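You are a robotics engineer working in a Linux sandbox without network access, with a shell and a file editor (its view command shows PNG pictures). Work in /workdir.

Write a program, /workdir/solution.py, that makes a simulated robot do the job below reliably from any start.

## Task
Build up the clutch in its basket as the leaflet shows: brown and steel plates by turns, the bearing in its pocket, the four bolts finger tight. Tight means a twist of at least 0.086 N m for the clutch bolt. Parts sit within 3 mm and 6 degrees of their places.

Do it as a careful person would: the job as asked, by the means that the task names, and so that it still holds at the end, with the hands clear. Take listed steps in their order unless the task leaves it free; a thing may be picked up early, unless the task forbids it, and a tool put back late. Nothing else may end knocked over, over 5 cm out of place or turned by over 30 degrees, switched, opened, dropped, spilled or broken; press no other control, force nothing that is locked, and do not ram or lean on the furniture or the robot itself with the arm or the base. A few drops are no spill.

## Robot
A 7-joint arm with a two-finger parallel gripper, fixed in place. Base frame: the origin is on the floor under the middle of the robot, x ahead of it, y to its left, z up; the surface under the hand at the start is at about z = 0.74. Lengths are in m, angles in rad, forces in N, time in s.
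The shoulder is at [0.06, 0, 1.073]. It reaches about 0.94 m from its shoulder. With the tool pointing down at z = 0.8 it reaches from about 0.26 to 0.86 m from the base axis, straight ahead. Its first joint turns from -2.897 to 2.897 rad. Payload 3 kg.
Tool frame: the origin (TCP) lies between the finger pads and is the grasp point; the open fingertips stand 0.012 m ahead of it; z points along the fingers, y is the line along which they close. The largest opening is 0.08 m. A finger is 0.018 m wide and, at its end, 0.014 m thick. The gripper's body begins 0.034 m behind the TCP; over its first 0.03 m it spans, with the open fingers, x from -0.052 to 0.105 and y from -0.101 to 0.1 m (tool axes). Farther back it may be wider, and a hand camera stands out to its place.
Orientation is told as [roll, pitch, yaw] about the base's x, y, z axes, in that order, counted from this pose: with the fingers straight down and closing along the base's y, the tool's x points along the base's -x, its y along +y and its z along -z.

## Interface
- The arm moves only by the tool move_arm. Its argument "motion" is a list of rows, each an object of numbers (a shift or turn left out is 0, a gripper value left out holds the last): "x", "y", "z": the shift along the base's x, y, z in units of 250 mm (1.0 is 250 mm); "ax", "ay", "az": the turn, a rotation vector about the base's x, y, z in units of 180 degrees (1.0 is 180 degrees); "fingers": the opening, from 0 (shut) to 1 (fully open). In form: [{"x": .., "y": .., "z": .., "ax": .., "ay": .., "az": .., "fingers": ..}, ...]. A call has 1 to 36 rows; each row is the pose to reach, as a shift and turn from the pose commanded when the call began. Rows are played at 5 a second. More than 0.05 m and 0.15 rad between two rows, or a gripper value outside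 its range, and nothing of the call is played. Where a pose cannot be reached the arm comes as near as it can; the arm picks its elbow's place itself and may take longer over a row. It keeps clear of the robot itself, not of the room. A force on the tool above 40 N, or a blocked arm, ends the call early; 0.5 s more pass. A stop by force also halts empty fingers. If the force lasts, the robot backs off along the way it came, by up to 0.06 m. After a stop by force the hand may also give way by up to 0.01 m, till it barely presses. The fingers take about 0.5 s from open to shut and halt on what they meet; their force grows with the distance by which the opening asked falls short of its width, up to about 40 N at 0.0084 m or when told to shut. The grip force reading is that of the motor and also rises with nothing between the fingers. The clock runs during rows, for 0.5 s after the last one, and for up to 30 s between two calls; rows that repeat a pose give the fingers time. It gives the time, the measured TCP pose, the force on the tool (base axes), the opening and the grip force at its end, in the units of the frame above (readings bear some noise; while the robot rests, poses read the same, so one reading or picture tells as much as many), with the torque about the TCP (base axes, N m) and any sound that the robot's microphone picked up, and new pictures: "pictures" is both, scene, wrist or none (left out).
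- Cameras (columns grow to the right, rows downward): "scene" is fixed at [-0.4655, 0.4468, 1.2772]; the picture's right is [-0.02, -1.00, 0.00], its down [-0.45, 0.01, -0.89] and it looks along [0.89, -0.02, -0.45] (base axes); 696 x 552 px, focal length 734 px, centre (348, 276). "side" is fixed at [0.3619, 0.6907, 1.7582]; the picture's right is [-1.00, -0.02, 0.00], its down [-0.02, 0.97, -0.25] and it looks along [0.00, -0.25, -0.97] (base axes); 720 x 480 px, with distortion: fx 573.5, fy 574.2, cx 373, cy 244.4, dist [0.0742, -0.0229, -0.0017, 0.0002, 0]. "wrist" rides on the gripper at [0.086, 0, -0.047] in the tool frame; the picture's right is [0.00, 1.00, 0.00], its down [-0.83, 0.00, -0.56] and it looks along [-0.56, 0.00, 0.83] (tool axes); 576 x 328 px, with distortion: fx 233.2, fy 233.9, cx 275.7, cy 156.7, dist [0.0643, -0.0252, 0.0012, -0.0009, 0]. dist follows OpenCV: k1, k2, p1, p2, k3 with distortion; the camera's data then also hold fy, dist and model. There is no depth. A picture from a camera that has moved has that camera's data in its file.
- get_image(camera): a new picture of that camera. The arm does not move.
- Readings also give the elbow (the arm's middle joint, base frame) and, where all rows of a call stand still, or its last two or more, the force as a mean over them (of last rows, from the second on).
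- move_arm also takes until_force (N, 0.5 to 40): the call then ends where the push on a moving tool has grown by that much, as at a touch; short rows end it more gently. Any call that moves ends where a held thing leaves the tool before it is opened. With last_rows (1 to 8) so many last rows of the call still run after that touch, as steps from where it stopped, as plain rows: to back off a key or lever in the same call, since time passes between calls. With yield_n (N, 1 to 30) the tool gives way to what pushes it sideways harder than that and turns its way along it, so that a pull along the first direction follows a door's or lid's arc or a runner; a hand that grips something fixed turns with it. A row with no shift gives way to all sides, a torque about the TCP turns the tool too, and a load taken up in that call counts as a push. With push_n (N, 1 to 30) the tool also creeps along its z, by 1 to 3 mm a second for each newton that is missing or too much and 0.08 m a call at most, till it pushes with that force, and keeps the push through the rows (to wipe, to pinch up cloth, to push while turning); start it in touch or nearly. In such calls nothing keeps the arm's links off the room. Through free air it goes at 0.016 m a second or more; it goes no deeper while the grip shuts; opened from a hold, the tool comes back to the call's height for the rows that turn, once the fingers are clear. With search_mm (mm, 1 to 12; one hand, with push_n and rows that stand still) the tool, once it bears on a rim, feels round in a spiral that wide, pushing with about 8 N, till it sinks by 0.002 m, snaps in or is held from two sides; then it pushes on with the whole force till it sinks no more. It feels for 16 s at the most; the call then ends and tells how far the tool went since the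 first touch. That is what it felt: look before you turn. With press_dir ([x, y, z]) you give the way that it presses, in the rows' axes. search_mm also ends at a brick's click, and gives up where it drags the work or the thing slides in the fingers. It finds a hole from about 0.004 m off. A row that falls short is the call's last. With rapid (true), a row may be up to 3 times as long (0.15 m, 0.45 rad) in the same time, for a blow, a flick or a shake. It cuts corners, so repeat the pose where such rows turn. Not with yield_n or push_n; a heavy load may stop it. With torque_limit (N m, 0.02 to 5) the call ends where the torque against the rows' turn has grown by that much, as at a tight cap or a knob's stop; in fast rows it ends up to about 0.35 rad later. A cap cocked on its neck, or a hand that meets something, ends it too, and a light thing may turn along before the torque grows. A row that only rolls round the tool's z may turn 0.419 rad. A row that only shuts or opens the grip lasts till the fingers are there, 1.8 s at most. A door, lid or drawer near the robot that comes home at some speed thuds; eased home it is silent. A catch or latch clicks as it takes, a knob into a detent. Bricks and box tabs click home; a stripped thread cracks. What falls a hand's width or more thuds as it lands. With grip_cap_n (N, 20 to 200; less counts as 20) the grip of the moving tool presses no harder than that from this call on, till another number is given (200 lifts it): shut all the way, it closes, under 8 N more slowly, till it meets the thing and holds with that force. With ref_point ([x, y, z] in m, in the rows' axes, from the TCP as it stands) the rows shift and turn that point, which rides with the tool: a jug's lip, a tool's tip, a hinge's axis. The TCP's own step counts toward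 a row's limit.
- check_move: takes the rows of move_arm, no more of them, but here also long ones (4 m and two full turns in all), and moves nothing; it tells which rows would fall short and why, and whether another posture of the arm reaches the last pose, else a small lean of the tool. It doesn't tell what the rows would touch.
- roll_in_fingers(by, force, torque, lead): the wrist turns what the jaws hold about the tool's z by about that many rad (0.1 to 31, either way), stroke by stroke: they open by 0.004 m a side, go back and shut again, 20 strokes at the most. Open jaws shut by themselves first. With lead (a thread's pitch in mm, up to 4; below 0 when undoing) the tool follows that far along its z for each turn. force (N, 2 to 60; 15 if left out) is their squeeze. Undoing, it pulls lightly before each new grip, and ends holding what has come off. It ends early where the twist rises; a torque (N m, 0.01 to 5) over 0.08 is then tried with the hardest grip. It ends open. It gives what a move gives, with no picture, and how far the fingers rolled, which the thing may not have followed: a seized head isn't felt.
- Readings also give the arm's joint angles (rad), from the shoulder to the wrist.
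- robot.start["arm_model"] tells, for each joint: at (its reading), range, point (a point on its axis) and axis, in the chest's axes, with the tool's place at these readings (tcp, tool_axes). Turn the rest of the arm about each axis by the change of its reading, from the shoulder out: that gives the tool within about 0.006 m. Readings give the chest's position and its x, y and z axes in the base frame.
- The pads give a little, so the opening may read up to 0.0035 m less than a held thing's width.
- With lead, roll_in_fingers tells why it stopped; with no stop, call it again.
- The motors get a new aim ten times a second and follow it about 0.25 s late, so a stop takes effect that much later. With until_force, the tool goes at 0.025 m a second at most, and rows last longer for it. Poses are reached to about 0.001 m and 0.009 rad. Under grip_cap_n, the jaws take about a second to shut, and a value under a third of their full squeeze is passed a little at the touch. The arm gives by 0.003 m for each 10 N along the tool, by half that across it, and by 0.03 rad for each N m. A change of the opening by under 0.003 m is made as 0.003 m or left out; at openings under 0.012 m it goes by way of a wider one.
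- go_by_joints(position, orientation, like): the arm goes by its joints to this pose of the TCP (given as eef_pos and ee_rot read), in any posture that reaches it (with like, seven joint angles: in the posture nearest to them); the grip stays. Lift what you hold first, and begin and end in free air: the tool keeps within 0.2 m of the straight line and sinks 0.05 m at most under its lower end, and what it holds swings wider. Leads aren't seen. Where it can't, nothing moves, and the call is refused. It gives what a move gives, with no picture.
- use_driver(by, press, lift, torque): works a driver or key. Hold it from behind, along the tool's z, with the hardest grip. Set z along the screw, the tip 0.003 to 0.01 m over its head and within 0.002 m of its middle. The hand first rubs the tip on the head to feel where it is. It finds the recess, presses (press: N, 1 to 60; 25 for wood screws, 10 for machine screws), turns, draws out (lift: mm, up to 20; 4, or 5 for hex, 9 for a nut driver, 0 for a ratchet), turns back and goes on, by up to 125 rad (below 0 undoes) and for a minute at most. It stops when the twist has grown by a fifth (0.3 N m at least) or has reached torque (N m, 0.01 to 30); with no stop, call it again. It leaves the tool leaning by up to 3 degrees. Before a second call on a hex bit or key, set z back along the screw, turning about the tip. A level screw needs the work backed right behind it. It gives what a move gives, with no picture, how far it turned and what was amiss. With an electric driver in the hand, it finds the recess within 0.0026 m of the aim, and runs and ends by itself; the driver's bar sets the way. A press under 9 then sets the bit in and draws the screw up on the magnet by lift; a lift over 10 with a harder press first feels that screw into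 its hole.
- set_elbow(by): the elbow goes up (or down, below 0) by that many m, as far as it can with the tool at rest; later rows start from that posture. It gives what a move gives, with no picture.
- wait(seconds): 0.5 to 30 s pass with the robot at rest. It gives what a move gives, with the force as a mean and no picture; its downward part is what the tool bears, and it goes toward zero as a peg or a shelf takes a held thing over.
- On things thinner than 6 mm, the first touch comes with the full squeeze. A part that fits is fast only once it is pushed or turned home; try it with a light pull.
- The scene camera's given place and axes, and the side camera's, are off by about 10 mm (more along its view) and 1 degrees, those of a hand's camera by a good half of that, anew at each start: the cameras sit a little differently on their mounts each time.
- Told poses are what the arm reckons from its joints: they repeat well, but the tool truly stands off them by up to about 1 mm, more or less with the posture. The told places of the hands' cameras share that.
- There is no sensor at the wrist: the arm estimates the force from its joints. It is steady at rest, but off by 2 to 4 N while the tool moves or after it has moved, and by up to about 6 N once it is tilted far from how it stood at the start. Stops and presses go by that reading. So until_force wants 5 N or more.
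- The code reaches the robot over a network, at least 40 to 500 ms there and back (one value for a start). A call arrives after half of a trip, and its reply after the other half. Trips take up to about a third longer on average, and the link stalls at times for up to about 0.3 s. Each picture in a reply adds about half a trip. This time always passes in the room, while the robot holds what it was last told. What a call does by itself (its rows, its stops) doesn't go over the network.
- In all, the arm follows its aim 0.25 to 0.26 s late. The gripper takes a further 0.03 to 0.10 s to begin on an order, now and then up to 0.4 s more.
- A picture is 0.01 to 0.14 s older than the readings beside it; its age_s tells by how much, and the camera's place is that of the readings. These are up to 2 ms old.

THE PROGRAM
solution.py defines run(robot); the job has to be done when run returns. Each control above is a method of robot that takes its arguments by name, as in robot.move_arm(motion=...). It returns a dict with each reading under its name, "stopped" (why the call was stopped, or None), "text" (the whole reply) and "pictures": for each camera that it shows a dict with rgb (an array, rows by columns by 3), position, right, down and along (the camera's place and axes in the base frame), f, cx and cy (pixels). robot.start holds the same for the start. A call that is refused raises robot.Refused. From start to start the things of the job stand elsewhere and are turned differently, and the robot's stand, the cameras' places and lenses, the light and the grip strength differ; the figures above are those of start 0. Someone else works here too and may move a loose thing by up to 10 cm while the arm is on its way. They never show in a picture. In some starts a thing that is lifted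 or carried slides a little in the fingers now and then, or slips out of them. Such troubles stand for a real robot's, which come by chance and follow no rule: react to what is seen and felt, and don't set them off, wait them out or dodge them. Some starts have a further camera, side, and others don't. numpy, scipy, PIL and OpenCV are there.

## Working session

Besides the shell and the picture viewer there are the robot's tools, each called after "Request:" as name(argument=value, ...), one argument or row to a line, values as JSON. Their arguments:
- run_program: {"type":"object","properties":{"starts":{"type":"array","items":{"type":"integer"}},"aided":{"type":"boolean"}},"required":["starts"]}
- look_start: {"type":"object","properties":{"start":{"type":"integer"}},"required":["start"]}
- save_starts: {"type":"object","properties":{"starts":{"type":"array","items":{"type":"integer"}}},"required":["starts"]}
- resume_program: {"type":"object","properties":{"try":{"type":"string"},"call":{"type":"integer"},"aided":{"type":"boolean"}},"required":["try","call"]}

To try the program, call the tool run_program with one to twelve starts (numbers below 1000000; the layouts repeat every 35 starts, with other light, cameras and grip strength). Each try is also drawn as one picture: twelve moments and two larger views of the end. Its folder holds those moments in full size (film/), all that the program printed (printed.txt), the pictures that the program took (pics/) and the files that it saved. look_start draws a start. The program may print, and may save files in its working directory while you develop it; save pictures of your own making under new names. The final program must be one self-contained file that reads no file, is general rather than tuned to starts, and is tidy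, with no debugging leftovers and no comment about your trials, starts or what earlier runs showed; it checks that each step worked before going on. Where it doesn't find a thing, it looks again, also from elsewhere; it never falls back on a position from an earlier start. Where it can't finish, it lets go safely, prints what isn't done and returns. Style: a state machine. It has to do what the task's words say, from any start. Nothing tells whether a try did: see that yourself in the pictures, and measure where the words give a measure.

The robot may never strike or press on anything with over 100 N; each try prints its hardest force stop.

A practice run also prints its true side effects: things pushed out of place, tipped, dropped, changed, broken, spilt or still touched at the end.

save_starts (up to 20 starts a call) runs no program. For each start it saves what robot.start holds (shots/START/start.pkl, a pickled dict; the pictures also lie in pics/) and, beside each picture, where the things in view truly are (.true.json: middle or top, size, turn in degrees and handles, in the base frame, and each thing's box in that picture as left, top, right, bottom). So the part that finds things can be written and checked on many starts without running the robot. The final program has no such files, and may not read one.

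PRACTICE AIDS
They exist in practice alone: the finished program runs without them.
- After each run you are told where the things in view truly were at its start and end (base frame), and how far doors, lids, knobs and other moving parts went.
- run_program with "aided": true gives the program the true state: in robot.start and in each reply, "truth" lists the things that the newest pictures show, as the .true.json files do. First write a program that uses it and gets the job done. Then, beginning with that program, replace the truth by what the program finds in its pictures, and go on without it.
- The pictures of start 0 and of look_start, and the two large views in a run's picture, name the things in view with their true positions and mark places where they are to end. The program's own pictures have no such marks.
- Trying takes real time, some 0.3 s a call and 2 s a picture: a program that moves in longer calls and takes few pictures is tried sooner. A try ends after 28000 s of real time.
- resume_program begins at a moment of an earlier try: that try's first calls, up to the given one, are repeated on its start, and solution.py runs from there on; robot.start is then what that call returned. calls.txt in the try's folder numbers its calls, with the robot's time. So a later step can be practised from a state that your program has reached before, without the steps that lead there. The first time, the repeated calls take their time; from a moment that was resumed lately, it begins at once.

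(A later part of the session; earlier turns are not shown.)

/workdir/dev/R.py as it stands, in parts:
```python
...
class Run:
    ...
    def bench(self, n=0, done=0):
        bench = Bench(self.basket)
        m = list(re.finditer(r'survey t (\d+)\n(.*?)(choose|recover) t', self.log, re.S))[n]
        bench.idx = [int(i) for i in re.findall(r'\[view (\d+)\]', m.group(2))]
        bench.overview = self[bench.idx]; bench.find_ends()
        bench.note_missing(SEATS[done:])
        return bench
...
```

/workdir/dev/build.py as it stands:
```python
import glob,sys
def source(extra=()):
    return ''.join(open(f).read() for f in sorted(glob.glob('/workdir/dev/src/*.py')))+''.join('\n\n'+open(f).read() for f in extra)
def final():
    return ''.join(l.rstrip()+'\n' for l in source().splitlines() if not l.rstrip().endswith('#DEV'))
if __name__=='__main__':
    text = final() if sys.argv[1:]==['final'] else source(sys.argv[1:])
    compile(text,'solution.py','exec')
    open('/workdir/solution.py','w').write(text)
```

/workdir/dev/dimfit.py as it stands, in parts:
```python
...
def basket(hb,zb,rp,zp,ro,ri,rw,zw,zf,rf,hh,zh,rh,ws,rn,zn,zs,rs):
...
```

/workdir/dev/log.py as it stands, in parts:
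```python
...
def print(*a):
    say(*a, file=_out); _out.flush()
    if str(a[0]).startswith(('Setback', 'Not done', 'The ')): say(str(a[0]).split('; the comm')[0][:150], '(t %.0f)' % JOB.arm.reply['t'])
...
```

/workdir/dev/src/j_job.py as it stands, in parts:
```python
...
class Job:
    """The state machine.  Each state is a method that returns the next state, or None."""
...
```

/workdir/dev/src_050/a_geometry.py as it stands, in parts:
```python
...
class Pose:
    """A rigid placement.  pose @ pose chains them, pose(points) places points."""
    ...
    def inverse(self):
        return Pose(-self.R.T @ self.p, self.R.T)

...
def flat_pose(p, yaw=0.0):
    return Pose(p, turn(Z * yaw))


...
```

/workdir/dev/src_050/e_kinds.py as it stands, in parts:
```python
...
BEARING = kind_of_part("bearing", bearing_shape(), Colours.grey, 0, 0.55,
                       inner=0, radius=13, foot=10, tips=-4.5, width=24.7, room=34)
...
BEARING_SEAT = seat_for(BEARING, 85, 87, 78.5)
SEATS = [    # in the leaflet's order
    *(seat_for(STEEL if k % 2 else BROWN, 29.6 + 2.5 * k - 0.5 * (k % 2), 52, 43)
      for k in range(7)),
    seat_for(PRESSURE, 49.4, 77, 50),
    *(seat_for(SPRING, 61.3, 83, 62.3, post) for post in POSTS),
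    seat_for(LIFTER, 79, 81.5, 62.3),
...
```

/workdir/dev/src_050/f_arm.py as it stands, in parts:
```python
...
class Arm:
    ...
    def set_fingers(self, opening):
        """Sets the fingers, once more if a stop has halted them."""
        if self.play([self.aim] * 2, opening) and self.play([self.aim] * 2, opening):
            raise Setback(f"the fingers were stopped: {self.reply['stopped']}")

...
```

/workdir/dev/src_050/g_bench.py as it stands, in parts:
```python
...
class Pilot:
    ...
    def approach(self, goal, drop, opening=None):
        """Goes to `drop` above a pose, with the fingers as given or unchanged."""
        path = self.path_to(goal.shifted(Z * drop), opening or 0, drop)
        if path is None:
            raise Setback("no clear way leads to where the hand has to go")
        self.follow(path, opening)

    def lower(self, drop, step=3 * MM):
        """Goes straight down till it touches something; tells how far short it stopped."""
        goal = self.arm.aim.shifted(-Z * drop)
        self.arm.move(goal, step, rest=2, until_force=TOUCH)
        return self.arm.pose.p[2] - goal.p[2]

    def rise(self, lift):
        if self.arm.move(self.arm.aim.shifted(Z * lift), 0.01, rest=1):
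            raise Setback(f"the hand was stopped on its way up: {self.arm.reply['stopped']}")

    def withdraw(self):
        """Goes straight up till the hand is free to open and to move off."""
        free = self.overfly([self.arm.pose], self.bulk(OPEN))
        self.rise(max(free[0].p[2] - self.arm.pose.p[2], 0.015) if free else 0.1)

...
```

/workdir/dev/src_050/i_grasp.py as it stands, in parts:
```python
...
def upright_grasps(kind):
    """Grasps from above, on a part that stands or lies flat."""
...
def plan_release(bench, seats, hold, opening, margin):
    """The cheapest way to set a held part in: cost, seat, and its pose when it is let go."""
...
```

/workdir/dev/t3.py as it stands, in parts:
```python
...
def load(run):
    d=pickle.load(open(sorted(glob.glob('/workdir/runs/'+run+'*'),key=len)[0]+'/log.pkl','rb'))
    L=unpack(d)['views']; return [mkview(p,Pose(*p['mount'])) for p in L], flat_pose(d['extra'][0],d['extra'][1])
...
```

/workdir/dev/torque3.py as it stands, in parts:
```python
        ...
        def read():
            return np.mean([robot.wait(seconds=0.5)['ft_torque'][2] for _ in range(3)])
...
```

```bash
cd /workdir/dev; cat resume.py done.py; cat src/e_kinds.py; grep -n "def plan_release" -A40 src/i_grasp.py
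```

```text
_run = run
def run(robot):
    r = robot.wait(seconds=0.5)
    r['pictures'] = robot.get_image(camera='wrist')['pictures']
    class R:
        start = r
        def __getattr__(self, k): return getattr(robot, k)
    _init, _find = Job.__init__, Job.find_basket
    def init(self, robot):
        _init(self, robot); self.todo = self.todo[DONE:UNTIL]
    def find_basket(self):
        nxt = _find(self)
        self.bench.note_missing(SEATS[DONE:])
        self.bench.racks = [self.bench.basket @ flat_pose([r[0] * MM, r[1] * MM, 0], sum(r[2:]) * DEG) for r in RACKS]
        return nxt
    Job.__init__, Job.find_basket = init, find_basket
    if 'FIRST' in globals():
        _survey = Job.survey
        def survey(self):
            Job.survey = _survey; _survey(self)
            return getattr(self, FIRST)
        Job.survey = survey
    _run(R())
DONE, UNTIL, RACKS = 17, 99, ((-147,-2,90),(-120,-227),(0,-227),(-57,222))


# ---------------------------------------------------------- kinds of parts

@dataclass(eq=False)
class Kind:
    """How a kind of part looks and how it is held.  Heights count from its shape's origin."""
    name: str
    shape: Shape
    colour: object     # of the ring that it shows from above
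    symmetry: int      # how many of its turns are alike; 0 if it is round
    quality: float     # the least with which a fit counts as this part
    inner: float       # radii of that ring
    radius: float
    foot: float        # how far down it reaches
    tips: float        # the height of the fingertips that hold it
    width: float       # the opening at which they meet it
    room: float        # the opening with which they pass it

    @property
    def ring(self):
        """Whether it is held from inside."""
        return self.room < self.width

    @property
    def slender(self):
        """Whether it can lie on its side."""
        return self.radius < 10 * MM

    @property
    def turned_over(self):
        """Where a flat part is, in its own axes, once it has changed its faces' places."""
        return Pose(-Z * self.foot, turn(X * np.pi))

    @property
    def body_colour(self):
        """The colour that tells its outline from other edges, if it has such a one."""
        return {Colours.red: Colours.red, Colours.black: Colours.dark}.get(self.colour)


def kind_of_part(*traits, **sizes):
    return Kind(*traits, **{name: size * MM for name, size in sizes.items()})


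BROWN = kind_of_part("brown plate", brown_plate_shape(), Colours.brown, 8, 0.5,
                     inner=33.4, radius=45.8, foot=3, tips=-5.5, width=41.1, room=31)
STEEL = kind_of_part("steel plate", steel_plate_shape(), Colours.grey, 8, 0.56,
                     inner=33, radius=45, foot=2, tips=-5.5, width=34.6, room=26)
PRESSURE = kind_of_part("pressure plate", pressure_plate_shape(), Colours.grey, 4, 0.56,
                        inner=0, radius=45, foot=5, tips=6, width=23, room=34)
SPRING = kind_of_part("spring", spring_shape(), Colours.red, 0, 0.4,
                      inner=0, radius=8.3, foot=12, tips=3, width=15.8, room=25)
LIFTER = kind_of_part("lifter plate", lifter_shape(), Colours.gold, 4, 0.6,
                      inner=0, radius=33, foot=6, tips=-5, width=42.9, room=54)
BEARING = kind_of_part("bearing", bearing_shape(), Colours.grey, 0, 0.55,
                       inner=0, radius=13, foot=10, tips=-4.5, width=24.7, room=34)
BOLT = kind_of_part("bolt", bolt_shape(), Colours.black, 0, 0.32,
                    inner=0, radius=7, foot=12.3, tips=6.5, width=11.5, room=22)


@dataclass(eq=False)
class Seat:
    """Where a part goes, in the basket's axes."""
    kind: Kind
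    place: np.ndarray    # of its origin
    guided: float        # from this height down it is guided and may be let go
    floor: float         # the fingers have to stay above this

    @property
    def obstacles(self):
        return [*BASKET_FOOT, prism(0.052, -1, min(self.floor, WALL_TOP)),
                prism(0.035, -1, self.floor), *BASKET_POSTS]

    @property
    def filled(self):
        """The room that its part takes up above the basket's wall, with all that is under it."""
        top = self.place[2] + self.kind.shape.points[:, 2].max()
        if self.kind is LIFTER:
            return [prism(17.6 * MM, -1, top), *(prism(9.6 * MM, -1, top, post) for post in POSTS)]
        radius = 12 * MM if self.kind is PRESSURE else self.kind.radius
        return [prism(radius, -1, top, self.place)] if top > WALL_TOP else []


def seat_for(kind, height, guided, floor, post=ORIGIN):
    return Seat(kind, post + Z * height * MM, guided * MM, floor * MM)


BEARING_SEAT = seat_for(BEARING, 85, 87, 78.5)
SEATS = [    # in the leaflet's order
    *(seat_for(STEEL if k % 2 else BROWN, 29.6 + 2.5 * k - 0.5 * (k % 2), 52, 43)
      for k in range(7)),
    seat_for(PRESSURE, 49.4, 77, 50),
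    *(seat_for(SPRING, 61.3, 83, 62.3, post) for post in POSTS),
    seat_for(LIFTER, 79, 81.5, 62.3),
    BEARING_SEAT,
    *(seat_for(BOLT, 78.4, 87, 84.5, post) for post in POSTS[[0, 2, 1, 3]])]
BORE = seat_for(BOLT, 85, 94.5, 89)      # the bearing's bore, in which a bolt is stood upright
155:def plan_release(bench, seats, hold, opening, margin):
156-    """The cheapest way to set a held part in: cost, seat, and its pose when it is let go."""
157-    choices, points = [], np.vstack([HAND_BODY, finger_points(opening)])
158-    for rank, seat in enumerate(seats):
159-        turns = seat.kind.symmetry or 24
160-        for k in range(turns):
161-            part = bench.basket @ flat_pose(seat.place, 2 * np.pi * k / turns)
162-            tool = part @ hold.inverse()
163-            threaded = seat.kind is BOLT and seat is not BORE
164-            if within_reach(tool) and not (threaded and angle_between(tool.axis, -Z) > 5 * DEG):
165-                choices.append((twist_cost(tool) + 0.5 * rank, seat, part, tool))
166-    best = np.inf, None, None
167-    for cost, seat, part, tool in sorted(choices, key=lambda choice: choice[0]):
168-        if cost >= best[0]:
169-            break
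170-        solids, lowest = bench.heads + bench.placed(seat.obstacles), with_forearm(tool, points)
171-        for lift in np.arange(0, seat.guided - seat.place[2] - margin, MM):
172-            placed = lowest + Z * lift
173-            headroom = placed[:, 2].min() - bench.height - 0.022
174-            if min(bench.distance(placed, solids).min(), headroom) > margin:
175-                beside = min(solid.distance(placed).min() for solid in solids[-len(POSTS):])
176-                total = cost + 0.03 * lift / MM + 0.2 * max(3 - beside / MM, 0)
177-                if total < best[0]:
178-                    best = total, seat, part.shifted(Z * lift)
179-                break
180-    return best
181-
182-
183-def plan_grasp(bench, views, kind, part, rack, seats, avoid):
184-    """The cheapest grasp on a part that is unlike those to avoid; None if there is none."""
185-    if kind.slender and part.tilt > 45 * DEG:
186-        grasps = list(lying_grasps(kind, part, bench.height))
187-    else:
188-        grasps = list(upright_grasps(kind)) if part.tilt < 75 * DEG else []
189-        if kind in (LIFTER, BEARING) and part.tilt > 35 * DEG:
190-            grasps += righting_grasps(kind, part)
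191-        if kind.ring:
192-            grasps += band_grasps(kind)
193-    choices = []
194-    for grasp in grasps:
195-        tool = part @ grasp.hold.inverse()
```

```bash
cd /workdir/dev; cat > steal.py <<'E'
def steal(self):
    arm = self.arm
    part = self.bench.basket @ flat_pose(BEARING_SEAT.place, 0)
    g = [g for g in upright_grasps(BEARING)][0]
    _, seat, rel = plan_release(self.bench, [BEARING_SEAT], g.hold, 0.032, 0)
    print('steal', seat is not None, self.bench.basket.inverse()(rel.p))
    tool = Pose(part.p, rel.R) @ g.hold.inverse()
    self.pilot.approach(tool, 0.03, 0.032); self.pilot.lower(0.029)
    arm.set_fingers(0); print('steal w', arm.opening)
    self.pilot.rise(0.04)
    spot = self.bench.basket([-0.02, 0.12, 0.05])
    self.pilot.approach(Pose(spot, tool.R), 0.03); self.pilot.lower(0.05)
    arm.set_fingers(0.04); self.pilot.withdraw()
    self.loose = [s for s in SEATS[-2:]]
    return self.check_bearing
Job.steal = steal
DONE, UNTIL, RACKS, FIRST = 99, 99, (), 'steal'
E
python3 build.py log.py steal.py resume.py; sed -n 840,850p ../runs/046_start144/calls.txt | cut -c1-200
```

```text
840 1718.4 s check_move
841 1720.6 s move_arm
842 1720.9 s get_image
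843 1721.5 s check_move
844 1723.6 s move_arm
845 1723.8 s get_image
846 1724.4 s check_move
847 1728.0 s move_arm
848 1730.2 s move_arm
849 1732.0 s move_arm
850 1733.6 s move_arm
```

Request:
resume_program(
  try="046_start144",
  call=845,
  aided=true,
)

```text
start 144: the program ran to its end; ended at 2903 s after 691 calls; force stops 0; side effects: none; picture: runs/051_start144/film.png
truly, at the start (base frame, m): friction plate middle [0.257, 0.37, 0.752], turned -40.0 degrees; steel plate middle [0.396, 0.216, 0.751], turned -47.0 degrees; friction plate middle [0.09, 0.535, 0.752], turned -45.0 degrees; steel plate middle [0.494, 0.305, 0.751], turned -45.0 degrees; friction plate middle [0.191, 0.63, 0.752], turned -45.0 degrees; steel plate middle [0.581, 0.437, 0.747], turned -40.0 degrees; friction plate middle [0.278, 0.723, 0.752], turned -45.0 degrees; pressure plate middle [0.368, 0.647, 0.749], turned -38.0 degrees; clutch spring middle [0.431, 0.575, 0.752], turned 155.0 degrees; clutch spring middle [0.138, 0.376, 0.752], turned 95.0 degrees; clutch spring middle [0.273, 0.542, 0.752], turned 146.0 degrees; clutch spring middle [0.465, 0.547, 0.752], turned -93.0 degrees; lifter plate middle [0.153, 0.447, 0.753], turned -51.0 degrees; release bearing middle [0.353, 0.294, 0.745], turned 134.0 degrees; clutch bolt middle [0.369, 0.394, 0.748], turned 0.0 degrees; clutch bolt middle [0.413, 0.338, 0.748], turned -76.0 degrees
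truly, at the end (base frame, m): friction plate middle [0.351, 0.482, 0.767], turned 45.0 degrees; friction plate middle [0.351, 0.482, 0.772], turned -45.0 degrees; friction plate middle [0.35, 0.481, 0.777], turned -45.0 degrees; friction plate middle [0.35, 0.482, 0.783], turned -45.0 degrees; pressure plate middle [0.35, 0.481, 0.794], turned -45.0 degrees; clutch spring middle [0.375, 0.482, 0.801], turned 157.0 degrees; clutch spring middle [0.325, 0.482, 0.801], turned 139.0 degrees; clutch spring middle [0.35, 0.456, 0.801], turned -82.0 degrees; lifter plate middle [0.35, 0.482, 0.816], turned 45.0 degrees; release bearing middle [0.35, 0.482, 0.82], turned 148.0 degrees; clutch bolt middle [0.35, 0.457, 0.819], turned 90.0 degrees; clutch bolt middle [0.35, 0.507, 0.819], turned 158.0 degrees; clutch bolt middle [0.325, 0.482, 0.819], turned -173.0 degrees; clutch bolt middle [0.375, 0.482, 0.819], turned 0.0 degrees; cluster cover middle [0.061, 0.751, 0.76], turned -45.0 degrees; green lens middle [0.163, 0.781, 0.748], turned -45.0 degrees
Setback: the bearing has left its pocket (t 1853)
Setback: the bearing is not where it was (t 1928)
Setback: the bearing is not where it was (t 1996)
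Setback: no bearing is in sight (t 2052)
Setback: the bearing is not where it was (t 2165)
Setback: the bearing sits askew in the fingers (t 2251)
Setback: the bearing does not sit in its place (t 2310)
Setback: no bearing is in sight (t 2405)
Setback: no bearing is in sight (t 2505)
Setback: no bearing is in sight (t 2605)
Setback: no bearing is in sight (t 2703)
Setback: no bearing is in sight (t 2800)
Setback: no bearing is in sight (t 2898)
Not done: (t 2903)
```

```bash
cd /workdir/dev; cat lg.sh; ./lg.sh 051_start144 | head -120
```

```text
#!/bin/bash
# lg.sh RUN : condensed log
r=$(ls -d /workdir/runs/$1* | awk '{print length, $0}' | sort -n | head -1 | cut -d' ' -f2)
grep -v -E '^   \[(t|view) ' $r/log.txt | grep -v -E '^(choose|examine|carry|check_hold|set_in|verify) t' | sed 's/  */ /g'
find_basket t 1725
survey t 1792
steal t 1816
steal True [0. 0. 0.08]
steal w 0.0247
check_bearing t 1837
 seated q 0.27 n 80 off [-0.43 -0.06 -4.01 -0.2 0.33 0. ]
 seated q 0.26 n 160 off [-0.04 -0.11 -2.94 0.03 0.11 0. ]
 seated q 0.26 n 240 off [-0.25 0.26 -4.96 -0.09 0.04 -0. ]
Setback: the bearing has left its pocket
recover t 1853
search_basket t 1857
 stray bearing q 0.27 n 155 at [49.49 43.24 17.65] tilt 84.1
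survey t 1877
 measure bearing q 0.62 at [-17.66 118.22 10.12] tilt 0.2
 measure bearing q 0.43 at [-243.97 255.53 20.29] tilt 46.8
 measure bearing q 0.17 at [-236.38 216.78 12.94] tilt 89.9
 measure bearing q 0.32 at [240.5 170.26 13. ] tilt 90.7
 measure bearing q 0.15 at [-241. 133.54 12.73] tilt 90.0
 measure bearing q 0.84 at [ 211.29 -240.54 17.07] tilt 48.0
 measure bearing q 0.43 at [220.36 44.96 23.26] tilt 36.2
 measure bearing q 0.33 at [ 258.6 -266.36 12.57] tilt 92.1
Setback: the bearing is not where it was
recover t 1928
survey t 1932
 measure bearing q 0.56 at [-13.38 126.49 8.9 ] tilt 0.0
 measure bearing q 0.19 at [ 222.85 -207.19 20.1 ] tilt 0.0
 measure bearing q 0.24 at [-234.08 282.19 12.96] tilt 89.4
 measure bearing q 0.86 at [-237.32 209.92 12.96] tilt 95.2
 measure bearing q 0.18 at [-229.54 166.71 13.03] tilt 89.9
 measure bearing q 0.11 at [-234.93 86.4 9.85] tilt 0.0
 measure bearing q 0.17 at [-233.9 110.91 12.91] tilt 90.3
 measure bearing q 0.16 at [-238.58 219.09 12.95] tilt 89.9
Setback: the bearing is not where it was
recover t 1996
survey t 2000
 measure bearing q 0.35 at [-14.41 127.38 9.29] tilt 0.0
 measure bearing q 0.20 at [ 221.62 -200.89 9.87] tilt 0.0
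 measure bearing q 0.52 at [-232.93 273.98 13.05] tilt 90.7
 measure bearing q 0.27 at [ 227.94 -145.68 19.72] tilt 0.1
 measure bearing q 0.31 at [-236.45 166.89 12.94] tilt 90.8
 measure bearing q 0.43 at [-233.49 221.42 13.03] tilt 90.5
 measure bearing q 0.30 at [ 224.01 -171.49 16.63] tilt 34.9
Setback: no bearing is in sight
recover t 2052
search_basket t 2058
 stray bearing q 0.28 n 320 at [-13.26 108.71 20.79] tilt 91.1
survey t 2084
 measure bearing q 0.56 at [ 222.53 -193.63 12.98] tilt 88.4
 measure bearing q 0.53 at [-13.5 126.74 9.83] tilt 0.0
 measure bearing q 0.08 at [-244.44 252.47 20.13] tilt 0.0
 measure bearing q 0.36 at [ 222.44 -161.12 16.68] tilt 28.1
 measure bearing q 0.23 at [-238.19 54.93 18.28] tilt 39.6
 measure bearing q 0.17 at [-233.8 110.83 12.96] tilt 90.4
 measure bearing q 0.41 at [-236.19 100.39 13.2 ] tilt 87.6
 measure bearing q 0.31 at [ 224.9 -186.87 15.78] tilt 25.0
Setback: the bearing is not where it was
recover t 2165
survey t 2169
 measure bearing q 0.55 at [-17.94 127.24 10.3 ] tilt 0.1
 measure bearing q 0.17 at [-235.88 276.61 10.01] tilt 0.0
 measure bearing q 0.24 at [ 227.26 -205.94 13.24] tilt 90.0
 measure bearing q 0.20 at [234.37 -19.87 13.35] tilt 89.9
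 measure bearing q 0.17 at [234.53 -42.7 13.22] tilt 90.1
 measure bearing q 0.22 at [-237.14 171.96 11.78] tilt 36.7
 measure bearing q 0.51 at [ 319.85 -219.2 12.95] tilt 91.5
 measure bearing q 0.75 at [-14.41 124.68 9.73] tilt 0.1
plan t 2232
 grasp cost 0.08 own 0.00 final True twist 34 lean 0 r 587 yaw 57 room 34 obstruction 0.00 tips 5.2
pick t 2232
 hover q 0.26 n 80 moved [ 0.43 -0.71 -0.14 0.02 0.34 0.01]
 release at [ 0. 0. 85.], twist 79 lean 0 w 24.7
 truly bearing off [-4.09 0.45 0.14] tilt 0 thought 0
 hold same 0.30 n 68 other 0.32 n 64 [ -0.1 0.36 -2.26 1.65 173.43 -0.41]
 in hand q 0.30 n 68 moved [-0.54 0.06 -0.71 1.43 8.98 0.04] slide 0.8
Setback: the bearing sits askew in the fingers
recover t 2251
put_down t 2255
 measure bearing q 0.86 at [-63.46 143.09 10.26] tilt 0.2
plan t 2273
 grasp cost 0.06 own 0.00 final True twist 46 lean 0 r 550 yaw 73 room 34 obstruction 0.00 tips 5.7
pick t 2273
 hover q 0.31 n 80 moved [ 0.05 0. -0.02 -0.11 -0.03 0. ]
 release at [ 0. 0. 85.], twist 79 lean 0 w 24.7
 truly bearing off [0.09 0.78 0.47] tilt 0 thought 0
 hold same 0.36 n 68 other 0.38 n 71 [ -5.16 0.5 2.02 -8.89 -187.09 -3.24]
 in hand q 0.36 n 68 moved [-0.03 -0.1 0.52 -6.47 11.66 -0.24] slide 0.5
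 off by [-0.04 -0.21 0.26 2.05 4.94 -1.82]
 part at [ 0.38 0.04 85.76]
 seated q 0.43 n 80 off [-0.25 -0.1 4.05 -0.09 0.15 0. ]
 seated q 0.40 n 160 off [-0.06 -0.08 -2.02 0.27 -0.03 0. ]
 seated q 0.38 n 240 off [ 0.12 -0.07 -2.01 0.15 0.01 0. ]
Setback: the bearing does not sit in its place
recover t 2310
search_basket t 2314
 stray bearing q 0.43 n 399 at [-1.79 -2.34 87.03] tilt 16.7
survey t 2335
 measure bearing q 0.19 at [ 221.17 -202.49 10.01] tilt 0.0
 measure bearing q 0.23 at [-231.81 275.8 13. ] tilt 90.2
 measure bearing q 0.12 at [231.32 26.3 19.99] tilt 0.0
 measure bearing q 0.18 at [-235.28 200.24 20.01] tilt 0.0
 measure bearing q 0.14 at [ 232.98 -110.96 20.04] tilt 0.0
 measure bearing q 0.18 at [-235.28 200.24 20.01] tilt 0.0
 measure bearing q 0.14 at [234.2 -57.9 13. ] tilt 90.2
Setback: no bearing is in sight
recover t 2405
search_basket t 2411
 stray bearing q 0.46 n 400 at [-1.16 -2.19 87.87] tilt 13.6
survey t 2433
 measure bearing q 0.17 at [-235.61 276.65 10.19] tilt 0.0
 measure bearing q 0.37 at [-244.53 220.13 19.67] tilt 34.6
 measure bearing q 0.26 at [ 225.13 -121.86 17.57] tilt 30.9
 measure bearing q 0.25 at [226.13 -85.15 21.03] tilt 41.5
 measure bearing q 0.25 at [-228.99 174.89 13.28] tilt 89.8
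 measure bearing q 0.52 at [-244.37 95.29 12.75] tilt 91.2
 measure bearing q 0.20 at [ 223.43 -199.87 20.04] tilt 0.0
Setback: no bearing is in sight
recover t 2505
search_basket t 2512
 stray bearing q 0.39 n 400 at [ 2.48 -0.73 87.99] tilt 19.4
```

```bash
cd /workdir/dev; cat src/h_find.py; cat show.py; cat R.py
```

```text
# ----------------------------------------------------------- finding parts

RAIL_TOP, RAIL_INNER, RAIL_OUTER, RACK_FLOOR = 10 * MM, 23 * MM, 29 * MM, 3.5 * MM


def spot(bench, views, kind, around=None):
    """The places at which the views show the colour of a kind, the likeliest first."""
    centre, half = (bench.basket.p, BENCH_HALF) if around is None else (around, kind.radius + 0.04)
    scores = []
    for height in (7 * MM, 21 * MM) if kind is BOLT else (10 * MM,):
        frame = Pose([*centre[:2], bench.height + height], bench.basket.R)
        plan = Plan(frame, half, half, 1.5 * MM)
        radii = length(plan.grid(kind.radius + 0.012, kind.radius + 0.012))
        beyond = np.maximum(kind.inner - radii, radii - kind.radius)
        face, border = beyond <= 0, (beyond > 2 * MM) & (beyond < 10 * MM)
        total, weight = 0, 1e-3
        for view in views:
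            colours, seen = view.colours_at(plan.points)
            seen &= apart(plan.points, bench.basket.p) > 0.058
            seen &= bench.lies_behind(plan.points, view.camera.p)
            likeness, ground = kind.colour(colours), np.maximum(colours.green(), colours.wood())
            trust = plan.means(1, seen, face) ** 4 * unit(view.camera.p - plan.points)[..., 2] ** 6
            contrast = plan.means(likeness, seen, face) - plan.means(likeness, seen, border)
            total += trust * contrast * plan.means(0.3 + 0.7 * ground, seen, border)
            weight += trust
        scores.append(total / weight * bench.holds(plan.points))
    score = np.max(scores, axis=0)
    peaks = score == ndimage.maximum_filter(score, int(1.2 * kind.radius / plan.cell) + 5)
    peaks &= (score > 0.12) & (apart(plan.points, bench.basket.p) > 0.063)
    return list(plan.points[peaks][np.argsort(-score[peaks])])


def on_its_side(place, towards, rise=0.0):
    """A slender part whose top points `towards` a heading and whose foot rises by an angle."""
    return Pose(place, turn(Z * towards) @ turn(Y * (np.pi / 2 + rise)))


def postures(kind, ground):
    """The poses in which a part may rest around a point of the bench, and their doubt."""
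    headings = np.arange(12) * 30 * DEG
    if kind is BOLT:
        on_head, on_tip = ([on_its_side(ground + Z * 7.4 * MM - level(h) * 4.5 * MM, h, rise * DEG)
                            for h in headings] for rise in (11, -14))
        return [(on_head, spread(3, 0.1, 0.3, 15)),
                ([Pose(ground + Z * BOLT_RACK_TOP)], spread(3, 0.5, 1, 1)),
                ([Pose(ground + Z * BOLT_TOP, kind.turned_over.R)], spread(3, 0.7, 1, 1)),
                ([pose.shifted(Z * 1.5 * MM) for pose in on_tip], spread(3, 1.5, 3, 15)),
                ([pose.shifted(Z * 4 * MM) for pose in on_head], spread(3, 3, 10, 15))]
    if kind is SPRING:
        lying = [on_its_side(ground + Z * kind.radius, h) for h in headings[:6]]
        return [(lying, spread(3, 0.5, 1, 15)),
                ([Pose(ground + Z * kind.foot)], spread(3, 0.3, 0.3, 1))]
    yaws = np.arange(0, 2 * np.pi / kind.symmetry, 15 * DEG) if kind.symmetry else [0]
    flat = [flat_pose(ground + Z * (kind.foot + height), yaw)
            for yaw in yaws for height in (0, RAIL_TOP)]
    tilt = np.arctan(RAIL_TOP / (1.4 * kind.radius))
    tilted = [Pose(ground + Z * (kind.foot + 0.7 * RAIL_TOP), turn(level(h) * tilt) @ turn(Z * yaw))
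              for yaw in yaws for h in headings[::2]]
    groups = [(flat, spread(3, 0.7, 0.4, 8)), (tilted, spread(3, 3, 5, 8))]
    if kind is LIFTER:
        groups += [([pose @ kind.turned_over for pose in poses], doubt) for poses, doubt in groups]
    if kind is BEARING:
        middle = ground + Z * kind.radius
        on_edge = [on_its_side(middle + level(h) * 5 * MM, h) for h in headings[:6]]
        groups.append((on_edge, spread(4, 0.7, 1, 15)))
    return groups


def tell_faces(views, fit, covers):
    """The lifter's fit, or that with its faces changed if the pocket's rim speaks for it."""
    def evidence(fit):
        rim = fit_shape(views, POCKET, fit.pose, spread(0.2, 0.2, 0.3, 0.3), (1.5,), covers)
        print(f"   pocket {rim.quality:.2f} n {rim.count} q {fit.quality:.2f} tilt {fit.pose.tilt / DEG:.0f}")  #DEV
        return (rim.quality - 0.2) * rim.count

    other = fit_shape(views, LIFTER.shape, fit.pose @ LIFTER.turned_over, spread(1, 1, 2, 2),
                      (2, 1.5), covers)
    return max((fit, other), key=evidence)


def measure(bench, views, kind, place):
    """The fit of the part that the views show near a place; None if there is none."""
    places = sorted(spot(bench, views, kind, place), key=lambda p: apart(p, place) > 0.02)
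    if not places:
        return None
    options, best = dict(covers=bench.covers, colour=kind.body_colour), None
    for guesses, doubt in postures(kind, np.r_[places[0][:2], bench.height]):
        rough = best_fit(views, kind.shape, guesses, doubt, (7, 4, 2.5), **options)
        fit = fit_shape(views, kind.shape, rough.pose, doubt, (3, 2, 1.5), **options)
        if best is None or fit.quality > best.quality + 0.04:
            best = fit
    if kind is LIFTER and best.quality > kind.quality:
        best = tell_faces(views, best, bench.covers)
    print(f"   measure {kind.name} q {best.quality:.2f} at {bench.basket.inverse()(best.pose.p) * 1e3} tilt {best.pose.tilt / DEG:.1f}")  #DEV
    behind = best.pose.p + bench.basket.R[:, 0] * min(kind.radius / 2, 7 * MM)
    on_bench = bench.holds(best.pose.p) and bench.holds(behind)
    return best if on_bench and best.quality > kind.quality else None


def sight(bench, kind, count):
    """The poses of up to `count` parts that the overview shows, the easiest first."""
    fits = []
    for place in spot(bench, bench.overview, kind)[:7]:
        showing = [view for view in bench.overview if view.shows(view.project(place[None]))[0]]
        showing.sort(key=lambda view: length(view.camera.p - place))
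        fit = measure(bench, showing[:2], kind, place) if showing else None
        if fit is not None and all(apart(fit.pose.p, other.pose.p) > kind.radius for other in fits):
            fits.append(fit)
    best = sorted(fits, key=lambda fit: -fit.quality)[:count]
    return sorted((fit.pose for fit in best),
                  key=lambda pose: apart(pose.p, SHOULDER) + 0.15 * (pose.tilt > 3 * DEG))


def all_turns(kind):
    """Turns of a part, some 25 degrees apart, that look unlike each other."""
    one_sided = kind in (LIFTER, BOLT)
    yaws = np.arange(0, 360 / kind.symmetry, 22.5) * DEG if kind.symmetry else [0]
    for tilt in np.arange(0, 181 if one_sided else 91, 22.5) * DEG:
        count = max(round(14 * np.sin(tilt)), 1)
        for k, yaw in itertools.product(range(count), yaws):
            yield turn(level(2 * np.pi * k / count) * tilt) @ turn(Z * yaw)


def has_place(bench, kind, points):
    """Whether a part's middle can be at points, or would be within what is built already."""
    return bench.distance(points, bench.built) > -kind.radius / 3


def stray_guesses(bench, views, kind):
    """Poses on and around the basket in which a part's edges would part its colour from others.

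    The views are thrown into one grid of the room, where they agree on true surfaces.
    """
    cell = 1.25 * MM if kind.radius < 20 * MM else 2.3 * MM
    plan = Plan(bench.basket, 0.11, 0.11, cell)
    layers = [plan.points + Z * height for height in np.arange(0, 0.105, cell)]
    free = np.dstack([has_place(bench, kind, layer) for layer in layers])
    likeness = np.zeros(free.shape, np.float32)
    for view, (k, layer) in itertools.product(views, enumerate(layers)):
        colours, seen = view.colours_at(layer)
        likeness[..., k] += kind.colour(colours) * seen
    size = [fft.next_fast_len(count + 8, real=True) for count in free.shape]
    spectrum, found = fft.rfftn(likeness, size), []
    for R in all_turns(kind):
        stencil = np.zeros(size, np.float32)
        for side in (1, -1):
            probes = (kind.shape.points - side * cell * kind.shape.sides) @ R.T
            np.add.at(stencil, tuple(np.round(-probes / cell).astype(int).T), side)
        score = fft.irfftn(spectrum * fft.rfftn(stencil), size)
        score = score[tuple(map(slice, free.shape))] * free
        i, j, k = np.unravel_index(score.argmax(), score.shape)
        found.append((score.max(), Pose(layers[k][i, j], bench.basket.R @ R)))
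    return [pose for _, pose in sorted(found, key=lambda guess: -guess[0])[:40]]


def find_stray(bench, views, kind):
    """The fit of a part that has fallen on or against the basket; None if there is none."""
    def best_fits(guesses):
        fits = [fit_shape(views, kind.shape, guess, spread(4, 4, 10, 10), (7, 5, 3, 2, 1.5),
                          bench.covers if kind.ring else bench.built, kind.body_colour)
                for guess in guesses]
        return sorted(filter(plausible, fits), key=lambda fit: -fit.quality)[:3]

    def plausible(fit):
        sunk = np.mean(bench.distance(fit.pose(kind.shape.points), bench.built) < -MM)
        return (fit.count > least_shown * len(kind.shape.points) and sunk < most_sunk
                and has_place(bench, kind, fit.pose(Z * kind.tips)))

    least_shown, most_sunk, least = (2.7, 0.6, 0.87) if kind.ring else (0.8, 0.3, 0.95)
    poses = [fit.pose for fit in best_fits(stray_guesses(bench, views, kind))]
    if kind is LIFTER:
        poses += [pose @ kind.turned_over for pose in poses]
    steps = np.vstack([np.zeros(6), np.eye(6), -np.eye(6)]) * spread(4, 4, 12, 12)
    for fit in best_fits(pose.nudged(step) for pose in poses for step in steps)[:1]:
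        print(f"   stray {kind.name} q {fit.quality:.2f} n {fit.count} at {bench.basket.inverse()(fit.pose.p) * 1e3} tilt {fit.pose.tilt / DEG:.1f}")  #DEV
        if fit.quality > least * kind.quality:
            return tell_faces(views, fit, bench.built) if kind is LIFTER else fit
    return None


def measure_hold(view, kind, hold):
    """The fit of a held part in tool axes; it may have slid or turned between the pads."""
    doubt = np.array([1.5 * MM, 0.7 * MM, 1.5 * MM, 1 * DEG, 2.5 * DEG, 1.5 * DEG])
    slid = [hold.nudged(np.array([x * MM, 0, z * MM, 0, pitch * DEG, 0]))
            for x, z, pitch in itertools.product((-5, 0, 5), (-2, 2, 6), (-10, 0, 10))]
    same, other = (best_fit([view], kind.shape, guesses, doubt, colour=kind.body_colour)
                   for guesses in ([hold], slid))
    print(f"   hold same {same.quality:.2f} n {same.count} other {other.quality:.2f} n {other.count} {other.pose.step_from(hold) * 1e3}")  #DEV
    has_slid = same.quality < 0.95 * kind.quality and other.quality > same.quality + 0.15
    return other if has_slid else same


def height_over_seat(bench, views, seat):
    """How far above its seat the views show a part; None if they do not show it there."""
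    kind, seated = seat.kind, bench.basket @ flat_pose(seat.place)
    guesses = [seated.shifted(Z * z * MM) for z in np.arange(-5, 16)]
    fit = best_fit(views, kind.shape, guesses, spread(0.5, 0.5, 0.3, 0.5), (2, 1.5),
                   bench.covers[3:] if kind.ring else (), Colours.red if kind is SPRING else None)
    print(f"   seated q {fit.quality:.2f} n {fit.count} off {fit.pose.step_from(seated) * 1e3}")  #DEV
    if kind.ring and face_likeness(bench, views, kind, seated) < 0.45:
        return None
    least = kind.quality * (0.75 if kind.ring or kind is PRESSURE else 1)    # the wall shades these
    return fit.pose.p[2] - seated.p[2] if fit.quality > least else None


def face_likeness(bench, views, kind, pose):
    """How far the face of a plate in the basket has the colour of its kind."""
    face, likeness = pose(arc(39.5 * MM, count=48)[:, 0]), []
    for view in views:
        colours, seen = view.colours_at(face)
        for solid in bench.covers[3:]:
            seen &= ~solid.hides(face, view.camera.p)
        likeness += list((colours.wood() if kind is BROWN else 1 - colours.wood())[seen])
    print(f"   face {np.mean(likeness or [0]):.2f} n {len(likeness)}")  #DEV
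    return np.mean(likeness or [0])


def find_caught(bench, views, kind):
    """The fit of a plate that lies on the basket's teeth or posts; None if there is none."""
    guesses = [bench.basket @ flat_pose(Z * height * MM, yaw * DEG)
               for height in (46, 49.5, 53, 68) for yaw in range(0, 45, 9)]
    fit = best_fit(views, kind.shape, guesses, spread(2, 1.5, 2, 6), (4, 2, 1.5), bench.covers[3:])
    print(f"   caught q {fit.quality:.2f} n {fit.count} at {bench.basket.inverse()(fit.pose.p) * 1e3} tilt {fit.pose.tilt / DEG:.1f} yaw {wrap(fit.pose.yaw - bench.basket.yaw, np.pi / 4) / DEG:.0f}")  #DEV
    found = fit.quality > 0.9 * kind.quality and fit.pose.p[2] > bench.height + HUB_TOP + MM
    return fit if found and face_likeness(bench, views, kind, fit.pose) > 0.6 else None


def find_rack(bench, views, part):
    """The pose of the rack under a plate, with x along its rails; None if it lies on none."""
    plan = Plan(flat_pose([*part.p[:2], bench.height + RAIL_TOP]), 0.12, 0.12, 1.5 * MM)
    points, evidence = part.inverse()(plan.points), 0
    for view in views:
        ray = part.inverse()(view.camera.p) - points
        radii = length(points - ray * points[..., 2:] / ray[..., 2:])    # in the plate's plane
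        colours, seen = view.colours_at(plan.points)
        bare = np.maximum(colours.green(), colours.black()) * (1 - colours.wood())
        seen &= np.abs(radii - 0.0395) >= 0.0075
        evidence += (colours.wood() - colours.brown() - 2 * bare) * seen / len(views)
    patch, best = plan.grid(0.06, 0.06), (0.1, None)
    for yaw in np.arange(0, 180, 3) * DEG:
        along, across, _ = np.moveaxis(np.abs(patch @ turn(Z * yaw)), -1, 0)
        inside = ramp(along, 0.046, 0.044) * ramp(across - RAIL_OUTER, MM, -MM)
        score = plan.means(evidence, np.ones_like(evidence), inside)
        score *= (length(plan.local) < 0.075) & (np.abs(plan.local @ level(yaw + np.pi / 2)) < 0.06)
        if score.max() > best[0]:
            place = plan.points.reshape(-1, 3)[score.argmax()]
            best = score.max(), flat_pose(place - Z * RAIL_TOP, yaw)
    if best[1] is not None: print(f"   rack {best[0]:.2f} at {bench.basket.inverse()(best[1].p) * 1e3} yaw {wrap(best[1].yaw - bench.basket.yaw, np.pi) / DEG:.0f}")  #DEV
    return best[1]


def known_rack(bench, part):
    """The rack into which a small part has fallen; None if it is in none."""
    within = [0.07, RAIL_INNER, 2 * RAIL_TOP]
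    racks = (rack for rack in bench.racks if all(np.abs(rack.inverse()(part.p)) < within))
    return next(racks, None)


def rack_solids(rack):
    """The rails and the floor of a rack, if there is one."""
    spans = [(-RAIL_OUTER, -RAIL_INNER, RAIL_TOP), (RAIL_INNER, RAIL_OUTER, RAIL_TOP),
             (-RAIL_OUTER, RAIL_OUTER, RACK_FLOOR)]
    return [block((-1, a, -1), (1, b, top)).placed(rack) for a, b, top in spans if rack]
# show.py RUN:view:x,y,z ... : crops round a point of the basket's frame
from R import *
ims=[]; c={}
for a in sys.argv[1:]:
    run,idx,p=a.split(':'); r=c.setdefault(run,None) or Run(run); c[run]=r
    for i in idx.split(','):
        v=r[int(i)]; P=r.basket(np.array(list(map(float,p.split(','))))*MM); d=length(v.camera.p-P)
        k=3.6*d/0.15; im=np.clip(up(v.rgb,k)*min(1.6,100/np.exp(v.reference[1])),0,255).astype(np.uint8); q=v.project(P[None])[0]*k
        im=cv2.getRectSubPix(im,(560,480),(float(q[0]),float(q[1]))); im=cv2.resize(im,(420,360),interpolation=cv2.INTER_AREA)
        cv2.putText(im,run[9:]+' #'+i,(3,18),0,.6,(255,255,0),2); ims.append(im)
save('a',grid(ims,min(4,len(ims))))
# lazy access to a run's views
from S import *
import re, sys, _all
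class Run:
    def __init__(self, name):
        d = pickle.load(open('/workdir/runs/%s/log.pkl' % name, 'rb'))
        self.L = d['views']; self.basket = flat_pose(d['extra'][0], d['extra'][1])
        self.log = open('/workdir/runs/%s/log.txt' % name).read()
    def __getitem__(self, i):
        if not isinstance(i, int): return [self[k] for k in i]
        p = dict(self.L[i]); p['rgb'] = cv2.imdecode(p['jpg'], cv2.IMREAD_COLOR)
        return mkview(p, Pose(*p['mount']))
    def bench(self, n=0, done=0):
        bench = Bench(self.basket)
        m = list(re.finditer(r'survey t (\d+)\n(.*?)(choose|recover) t', self.log, re.S))[n]
        bench.idx = [int(i) for i in re.findall(r'\[view (\d+)\]', m.group(2))]
        bench.overview = self[bench.idx]; bench.find_ends()
        bench.note_missing(SEATS[done:])
        return bench
    def truth(self, i, key):
        t = self.L[i]['truth']; t = t if isinstance(t, list) else sum((list(v) for v in t.values()), [])
        return [((self.basket.inverse()(np.array(x['centre'])) * 1e3).round(1), x.get('tilt', 0)) for x in t if key in x['name']]
def runs(pattern): return [r.split('/')[-1] for r in sorted(glob.glob('/workdir/runs/' + pattern))]
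```

```bash
cd /workdir; for r in 046_start144 046_start140; do echo $r; grep -v -E '^   \[(t|view) ' runs/$r/log.txt | grep -A2 "^check_bearing" | grep -E "seated|check_bearing" | cut -c1-90; done; grep -n -B1 -A8 "^verify" runs/051_start144/log.txt | grep -v '\[t ' | head -40; cat dev/src/c_parts.py | sed -n 40,83p
```

```text
046_start144
check_bearing t 909
   seated q 0.79 n 80 off [ 0.33 -0.78  1.34 -0.48 -0.03  0.  ]
check_bearing t 1146
   seated q 0.79 n 80 off [ 0.23 -0.64  0.58 -0.31  0.07  0.  ]
check_bearing t 1375
   seated q 0.75 n 80 off [-0.15  0.17  0.09  0.08 -0.36 -0.  ]
check_bearing t 1721
   seated q 0.78 n 80 off [-0.09  0.02  0.05  0.05 -0.4   0.  ]
check_bearing t 1938
   seated q 0.75 n 80 off [-0.44 -0.07  0.17  0.2  -0.87 -0.  ]
046_start140
check_bearing t 1061
   seated q 0.79 n 80 off [-0.26 -0.97  0.55  0.34  0.23  0.  ]
check_bearing t 1309
   seated q 0.70 n 80 off [-0.21 -1.07  0.74 -0.01  0.21  0.  ]
check_bearing t 1547
   seated q 0.75 n 80 off [-0.03 -0.74  0.11 -0.12 -0.42  0.  ]
check_bearing t 1801
   seated q 0.75 n 80 off [ 0.54 -0.04  1.8   0.19 -0.26  0.  ]
check_bearing t 2075
   seated q 0.72 n 80 off [-0.51  0.11  0.28 -0.14 -0.26 -0.  ]
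348:verify t 2298
350-   [view 107]
351-   seated q 0.43 n 80 off [-0.25 -0.1   4.05 -0.09  0.15  0.  ]
353-   [view 108]
354-   seated q 0.40 n 160 off [-0.06 -0.08 -2.02  0.27 -0.03  0.  ]
356-   [view 109]
        mirrored(line((30.3 * MM, -3.65 * MM), (32.8 * MM, -3.65 * MM), 3))), 0, 1)])


def pressure_plate_shape():
    face = np.r_[arc(45.2 * MM, count=60), repeated(4, hole(5.5 * MM, POSTS[0]))]
    boss = np.r_[arc(12 * MM), hole(7 * MM)]
    return Shape([(face, 0, 1), (boss, 13.1 * MM, 1)], solids=[prism(11.3 * MM, 0, 13 * MM)])


def lifter_shape():
    end = 24.9 * MM * X
    arm = np.r_[arc(9.6 * MM, end, -90 * DEG, 90 * DEG, 10), hole(5.4 * MM, end, 12),
                mirrored(line((16 * MM, -9.6 * MM), (25 * MM, -9.6 * MM), 3))]
    face = repeated(4, arm @ turn(Z * 45 * DEG).T, arc(17.6 * MM, start=-0.2, end=0.2, count=3))
    return Shape([(np.r_[face, hole(13.2 * MM)], 0, 1), (hole(8.7 * MM), -4.2 * MM, 1),
                  (np.r_[face, hole(8.7 * MM)], -6 * MM, -1)])


def bearing_shape():
    face = np.r_[arc(12.8 * MM), hole(10.7 * MM, count=24), arc(7.5 * MM, count=16), hole(4.7 * MM)]
    return Shape([(face, 0, 1), (face, -10 * MM, -1)])


def spring_shape():
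    outer, inner = arc(8.2 * MM), hole(6.2 * MM)
    rims = [(np.r_[outer, inner], 11 * MM * up, up) for up in (1, -1)]
    return Shape(rims, [(ORIGIN, 8.27 * MM, -12 * MM, 12 * MM)], [prism(7.8 * MM, -0.011, 0.011)])


def bolt_shape():
    head, flange, shank = 6.6 * MM, 7.5 * MM, 2.6 * MM
    rims = [(arc(head), BOLT_TOP, 1), (arc(flange), BOLT_FLANGE - 0.5 * MM, 1),
            (arc(flange), 0, -1), (arc(2 * MM, count=12), BOLT_TIP, -1)]
    barrels = [(ORIGIN, head, BOLT_FLANGE, BOLT_TOP), (ORIGIN, shank, BOLT_TIP, 0)]
    solids = [prism(radius - 0.2 * MM, low, high) for _, radius, low, high in barrels]
    return Shape(rims, barrels, solids + [prism(flange - 0.3 * MM, 0, BOLT_FLANGE)], creases=False)


POCKET = Shape([(hole(13.2 * MM, count=24), 0, 1)])      # of the lifter
BASKET = basket_shape()
BASKET_FOOT = [block((-0.062, -0.062, -1), (0.062, 0.062, 0.008)), prism(0.0595, -1, 0.0195),
               *(prism(4.5 * MM, -1, 0.0115, 3.055 * post, 6) for post in POSTS)]
BASKET_POSTS = [prism(POST_RADIUS, -1, POST_TOP, post, 8) for post in POSTS]
BASKET_BULK = [*BASKET_FOOT, prism(0.052, -1, WALL_TOP), prism(0.035, -1, 0.09)]
```

```bash
cd /workdir/dev; python3 - <<'E'
import pickle
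d=pickle.load(open('/workdir/runs/046_start144/log.pkl','rb'))['extra']
s=open('steal.py').read()
s+='''
def measure_basket(arm, guess):
    arm.mount = Pose(%r, np.array(%r))
    return flat_pose(%r, %r)
def spot_basket(arm, height):
    yield None
'''%(d[2].tolist(), d[3].tolist(), d[0].tolist(), float(d[1]))
open('steal.py','w').write(s)
E
python3 build.py log.py steal.py resume.py
```

```text
(no output)
```

Request:
resume_program(
  try="046_start144",
  call=845,
  aided=true,
)

```text
start 144: the program ran to its end; ended at 2045 s after 184 calls; force stops 0; side effects: none; picture: runs/052_start144/film.png
truly, at the start (base frame, m): friction plate middle [0.257, 0.37, 0.752], turned -40.0 degrees; steel plate middle [0.396, 0.216, 0.751], turned -47.0 degrees; friction plate middle [0.09, 0.535, 0.752], turned -45.0 degrees; steel plate middle [0.494, 0.305, 0.751], turned -45.0 degrees; friction plate middle [0.191, 0.63, 0.752], turned -45.0 degrees; steel plate middle [0.581, 0.437, 0.747], turned -40.0 degrees; friction plate middle [0.278, 0.723, 0.752], turned -45.0 degrees; pressure plate middle [0.368, 0.647, 0.749], turned -38.0 degrees; clutch spring middle [0.431, 0.575, 0.752], turned 155.0 degrees; clutch spring middle [0.138, 0.376, 0.752], turned 95.0 degrees; clutch spring middle [0.273, 0.542, 0.752], turned 146.0 degrees; clutch spring middle [0.465, 0.547, 0.752], turned -93.0 degrees; lifter plate middle [0.153, 0.447, 0.753], turned -51.0 degrees; release bearing middle [0.353, 0.294, 0.745], turned 134.0 degrees; clutch bolt middle [0.369, 0.394, 0.748], turned 0.0 degrees; clutch bolt middle [0.413, 0.338, 0.748], turned -76.0 degrees
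truly, at the end (base frame, m): friction plate middle [0.351, 0.482, 0.767], turned 45.0 degrees; friction plate middle [0.351, 0.482, 0.772], turned -45.0 degrees; friction plate middle [0.35, 0.481, 0.777], turned -45.0 degrees; friction plate middle [0.35, 0.481, 0.782], turned -45.0 degrees; pressure plate middle [0.35, 0.481, 0.793], turned -45.0 degrees; clutch spring middle [0.375, 0.482, 0.801], turned 157.0 degrees; clutch spring middle [0.325, 0.481, 0.801], turned 139.0 degrees; clutch spring middle [0.35, 0.507, 0.801], turned 147.0 degrees; clutch spring middle [0.35, 0.456, 0.801], turned -82.0 degrees; lifter plate middle [0.35, 0.481, 0.816], turned 45.0 degrees; release bearing middle [0.35, 0.481, 0.82], turned 150.0 degrees; clutch bolt middle [0.35, 0.457, 0.819], turned 90.0 degrees; clutch bolt middle [0.35, 0.507, 0.819], turned 154.0 degrees; clutch bolt middle [0.325, 0.482, 0.818], turned -23.0 degrees; clutch bolt middle [0.375, 0.482, 0.818], turned 158.0 degrees; leaflet middle [0.602, 0.675, 0.873], turned -48.0 degrees
Setback: the bearing has left its pocket (t 1786)
The clutch is built up and its bolts are tight. (t 2045)
```

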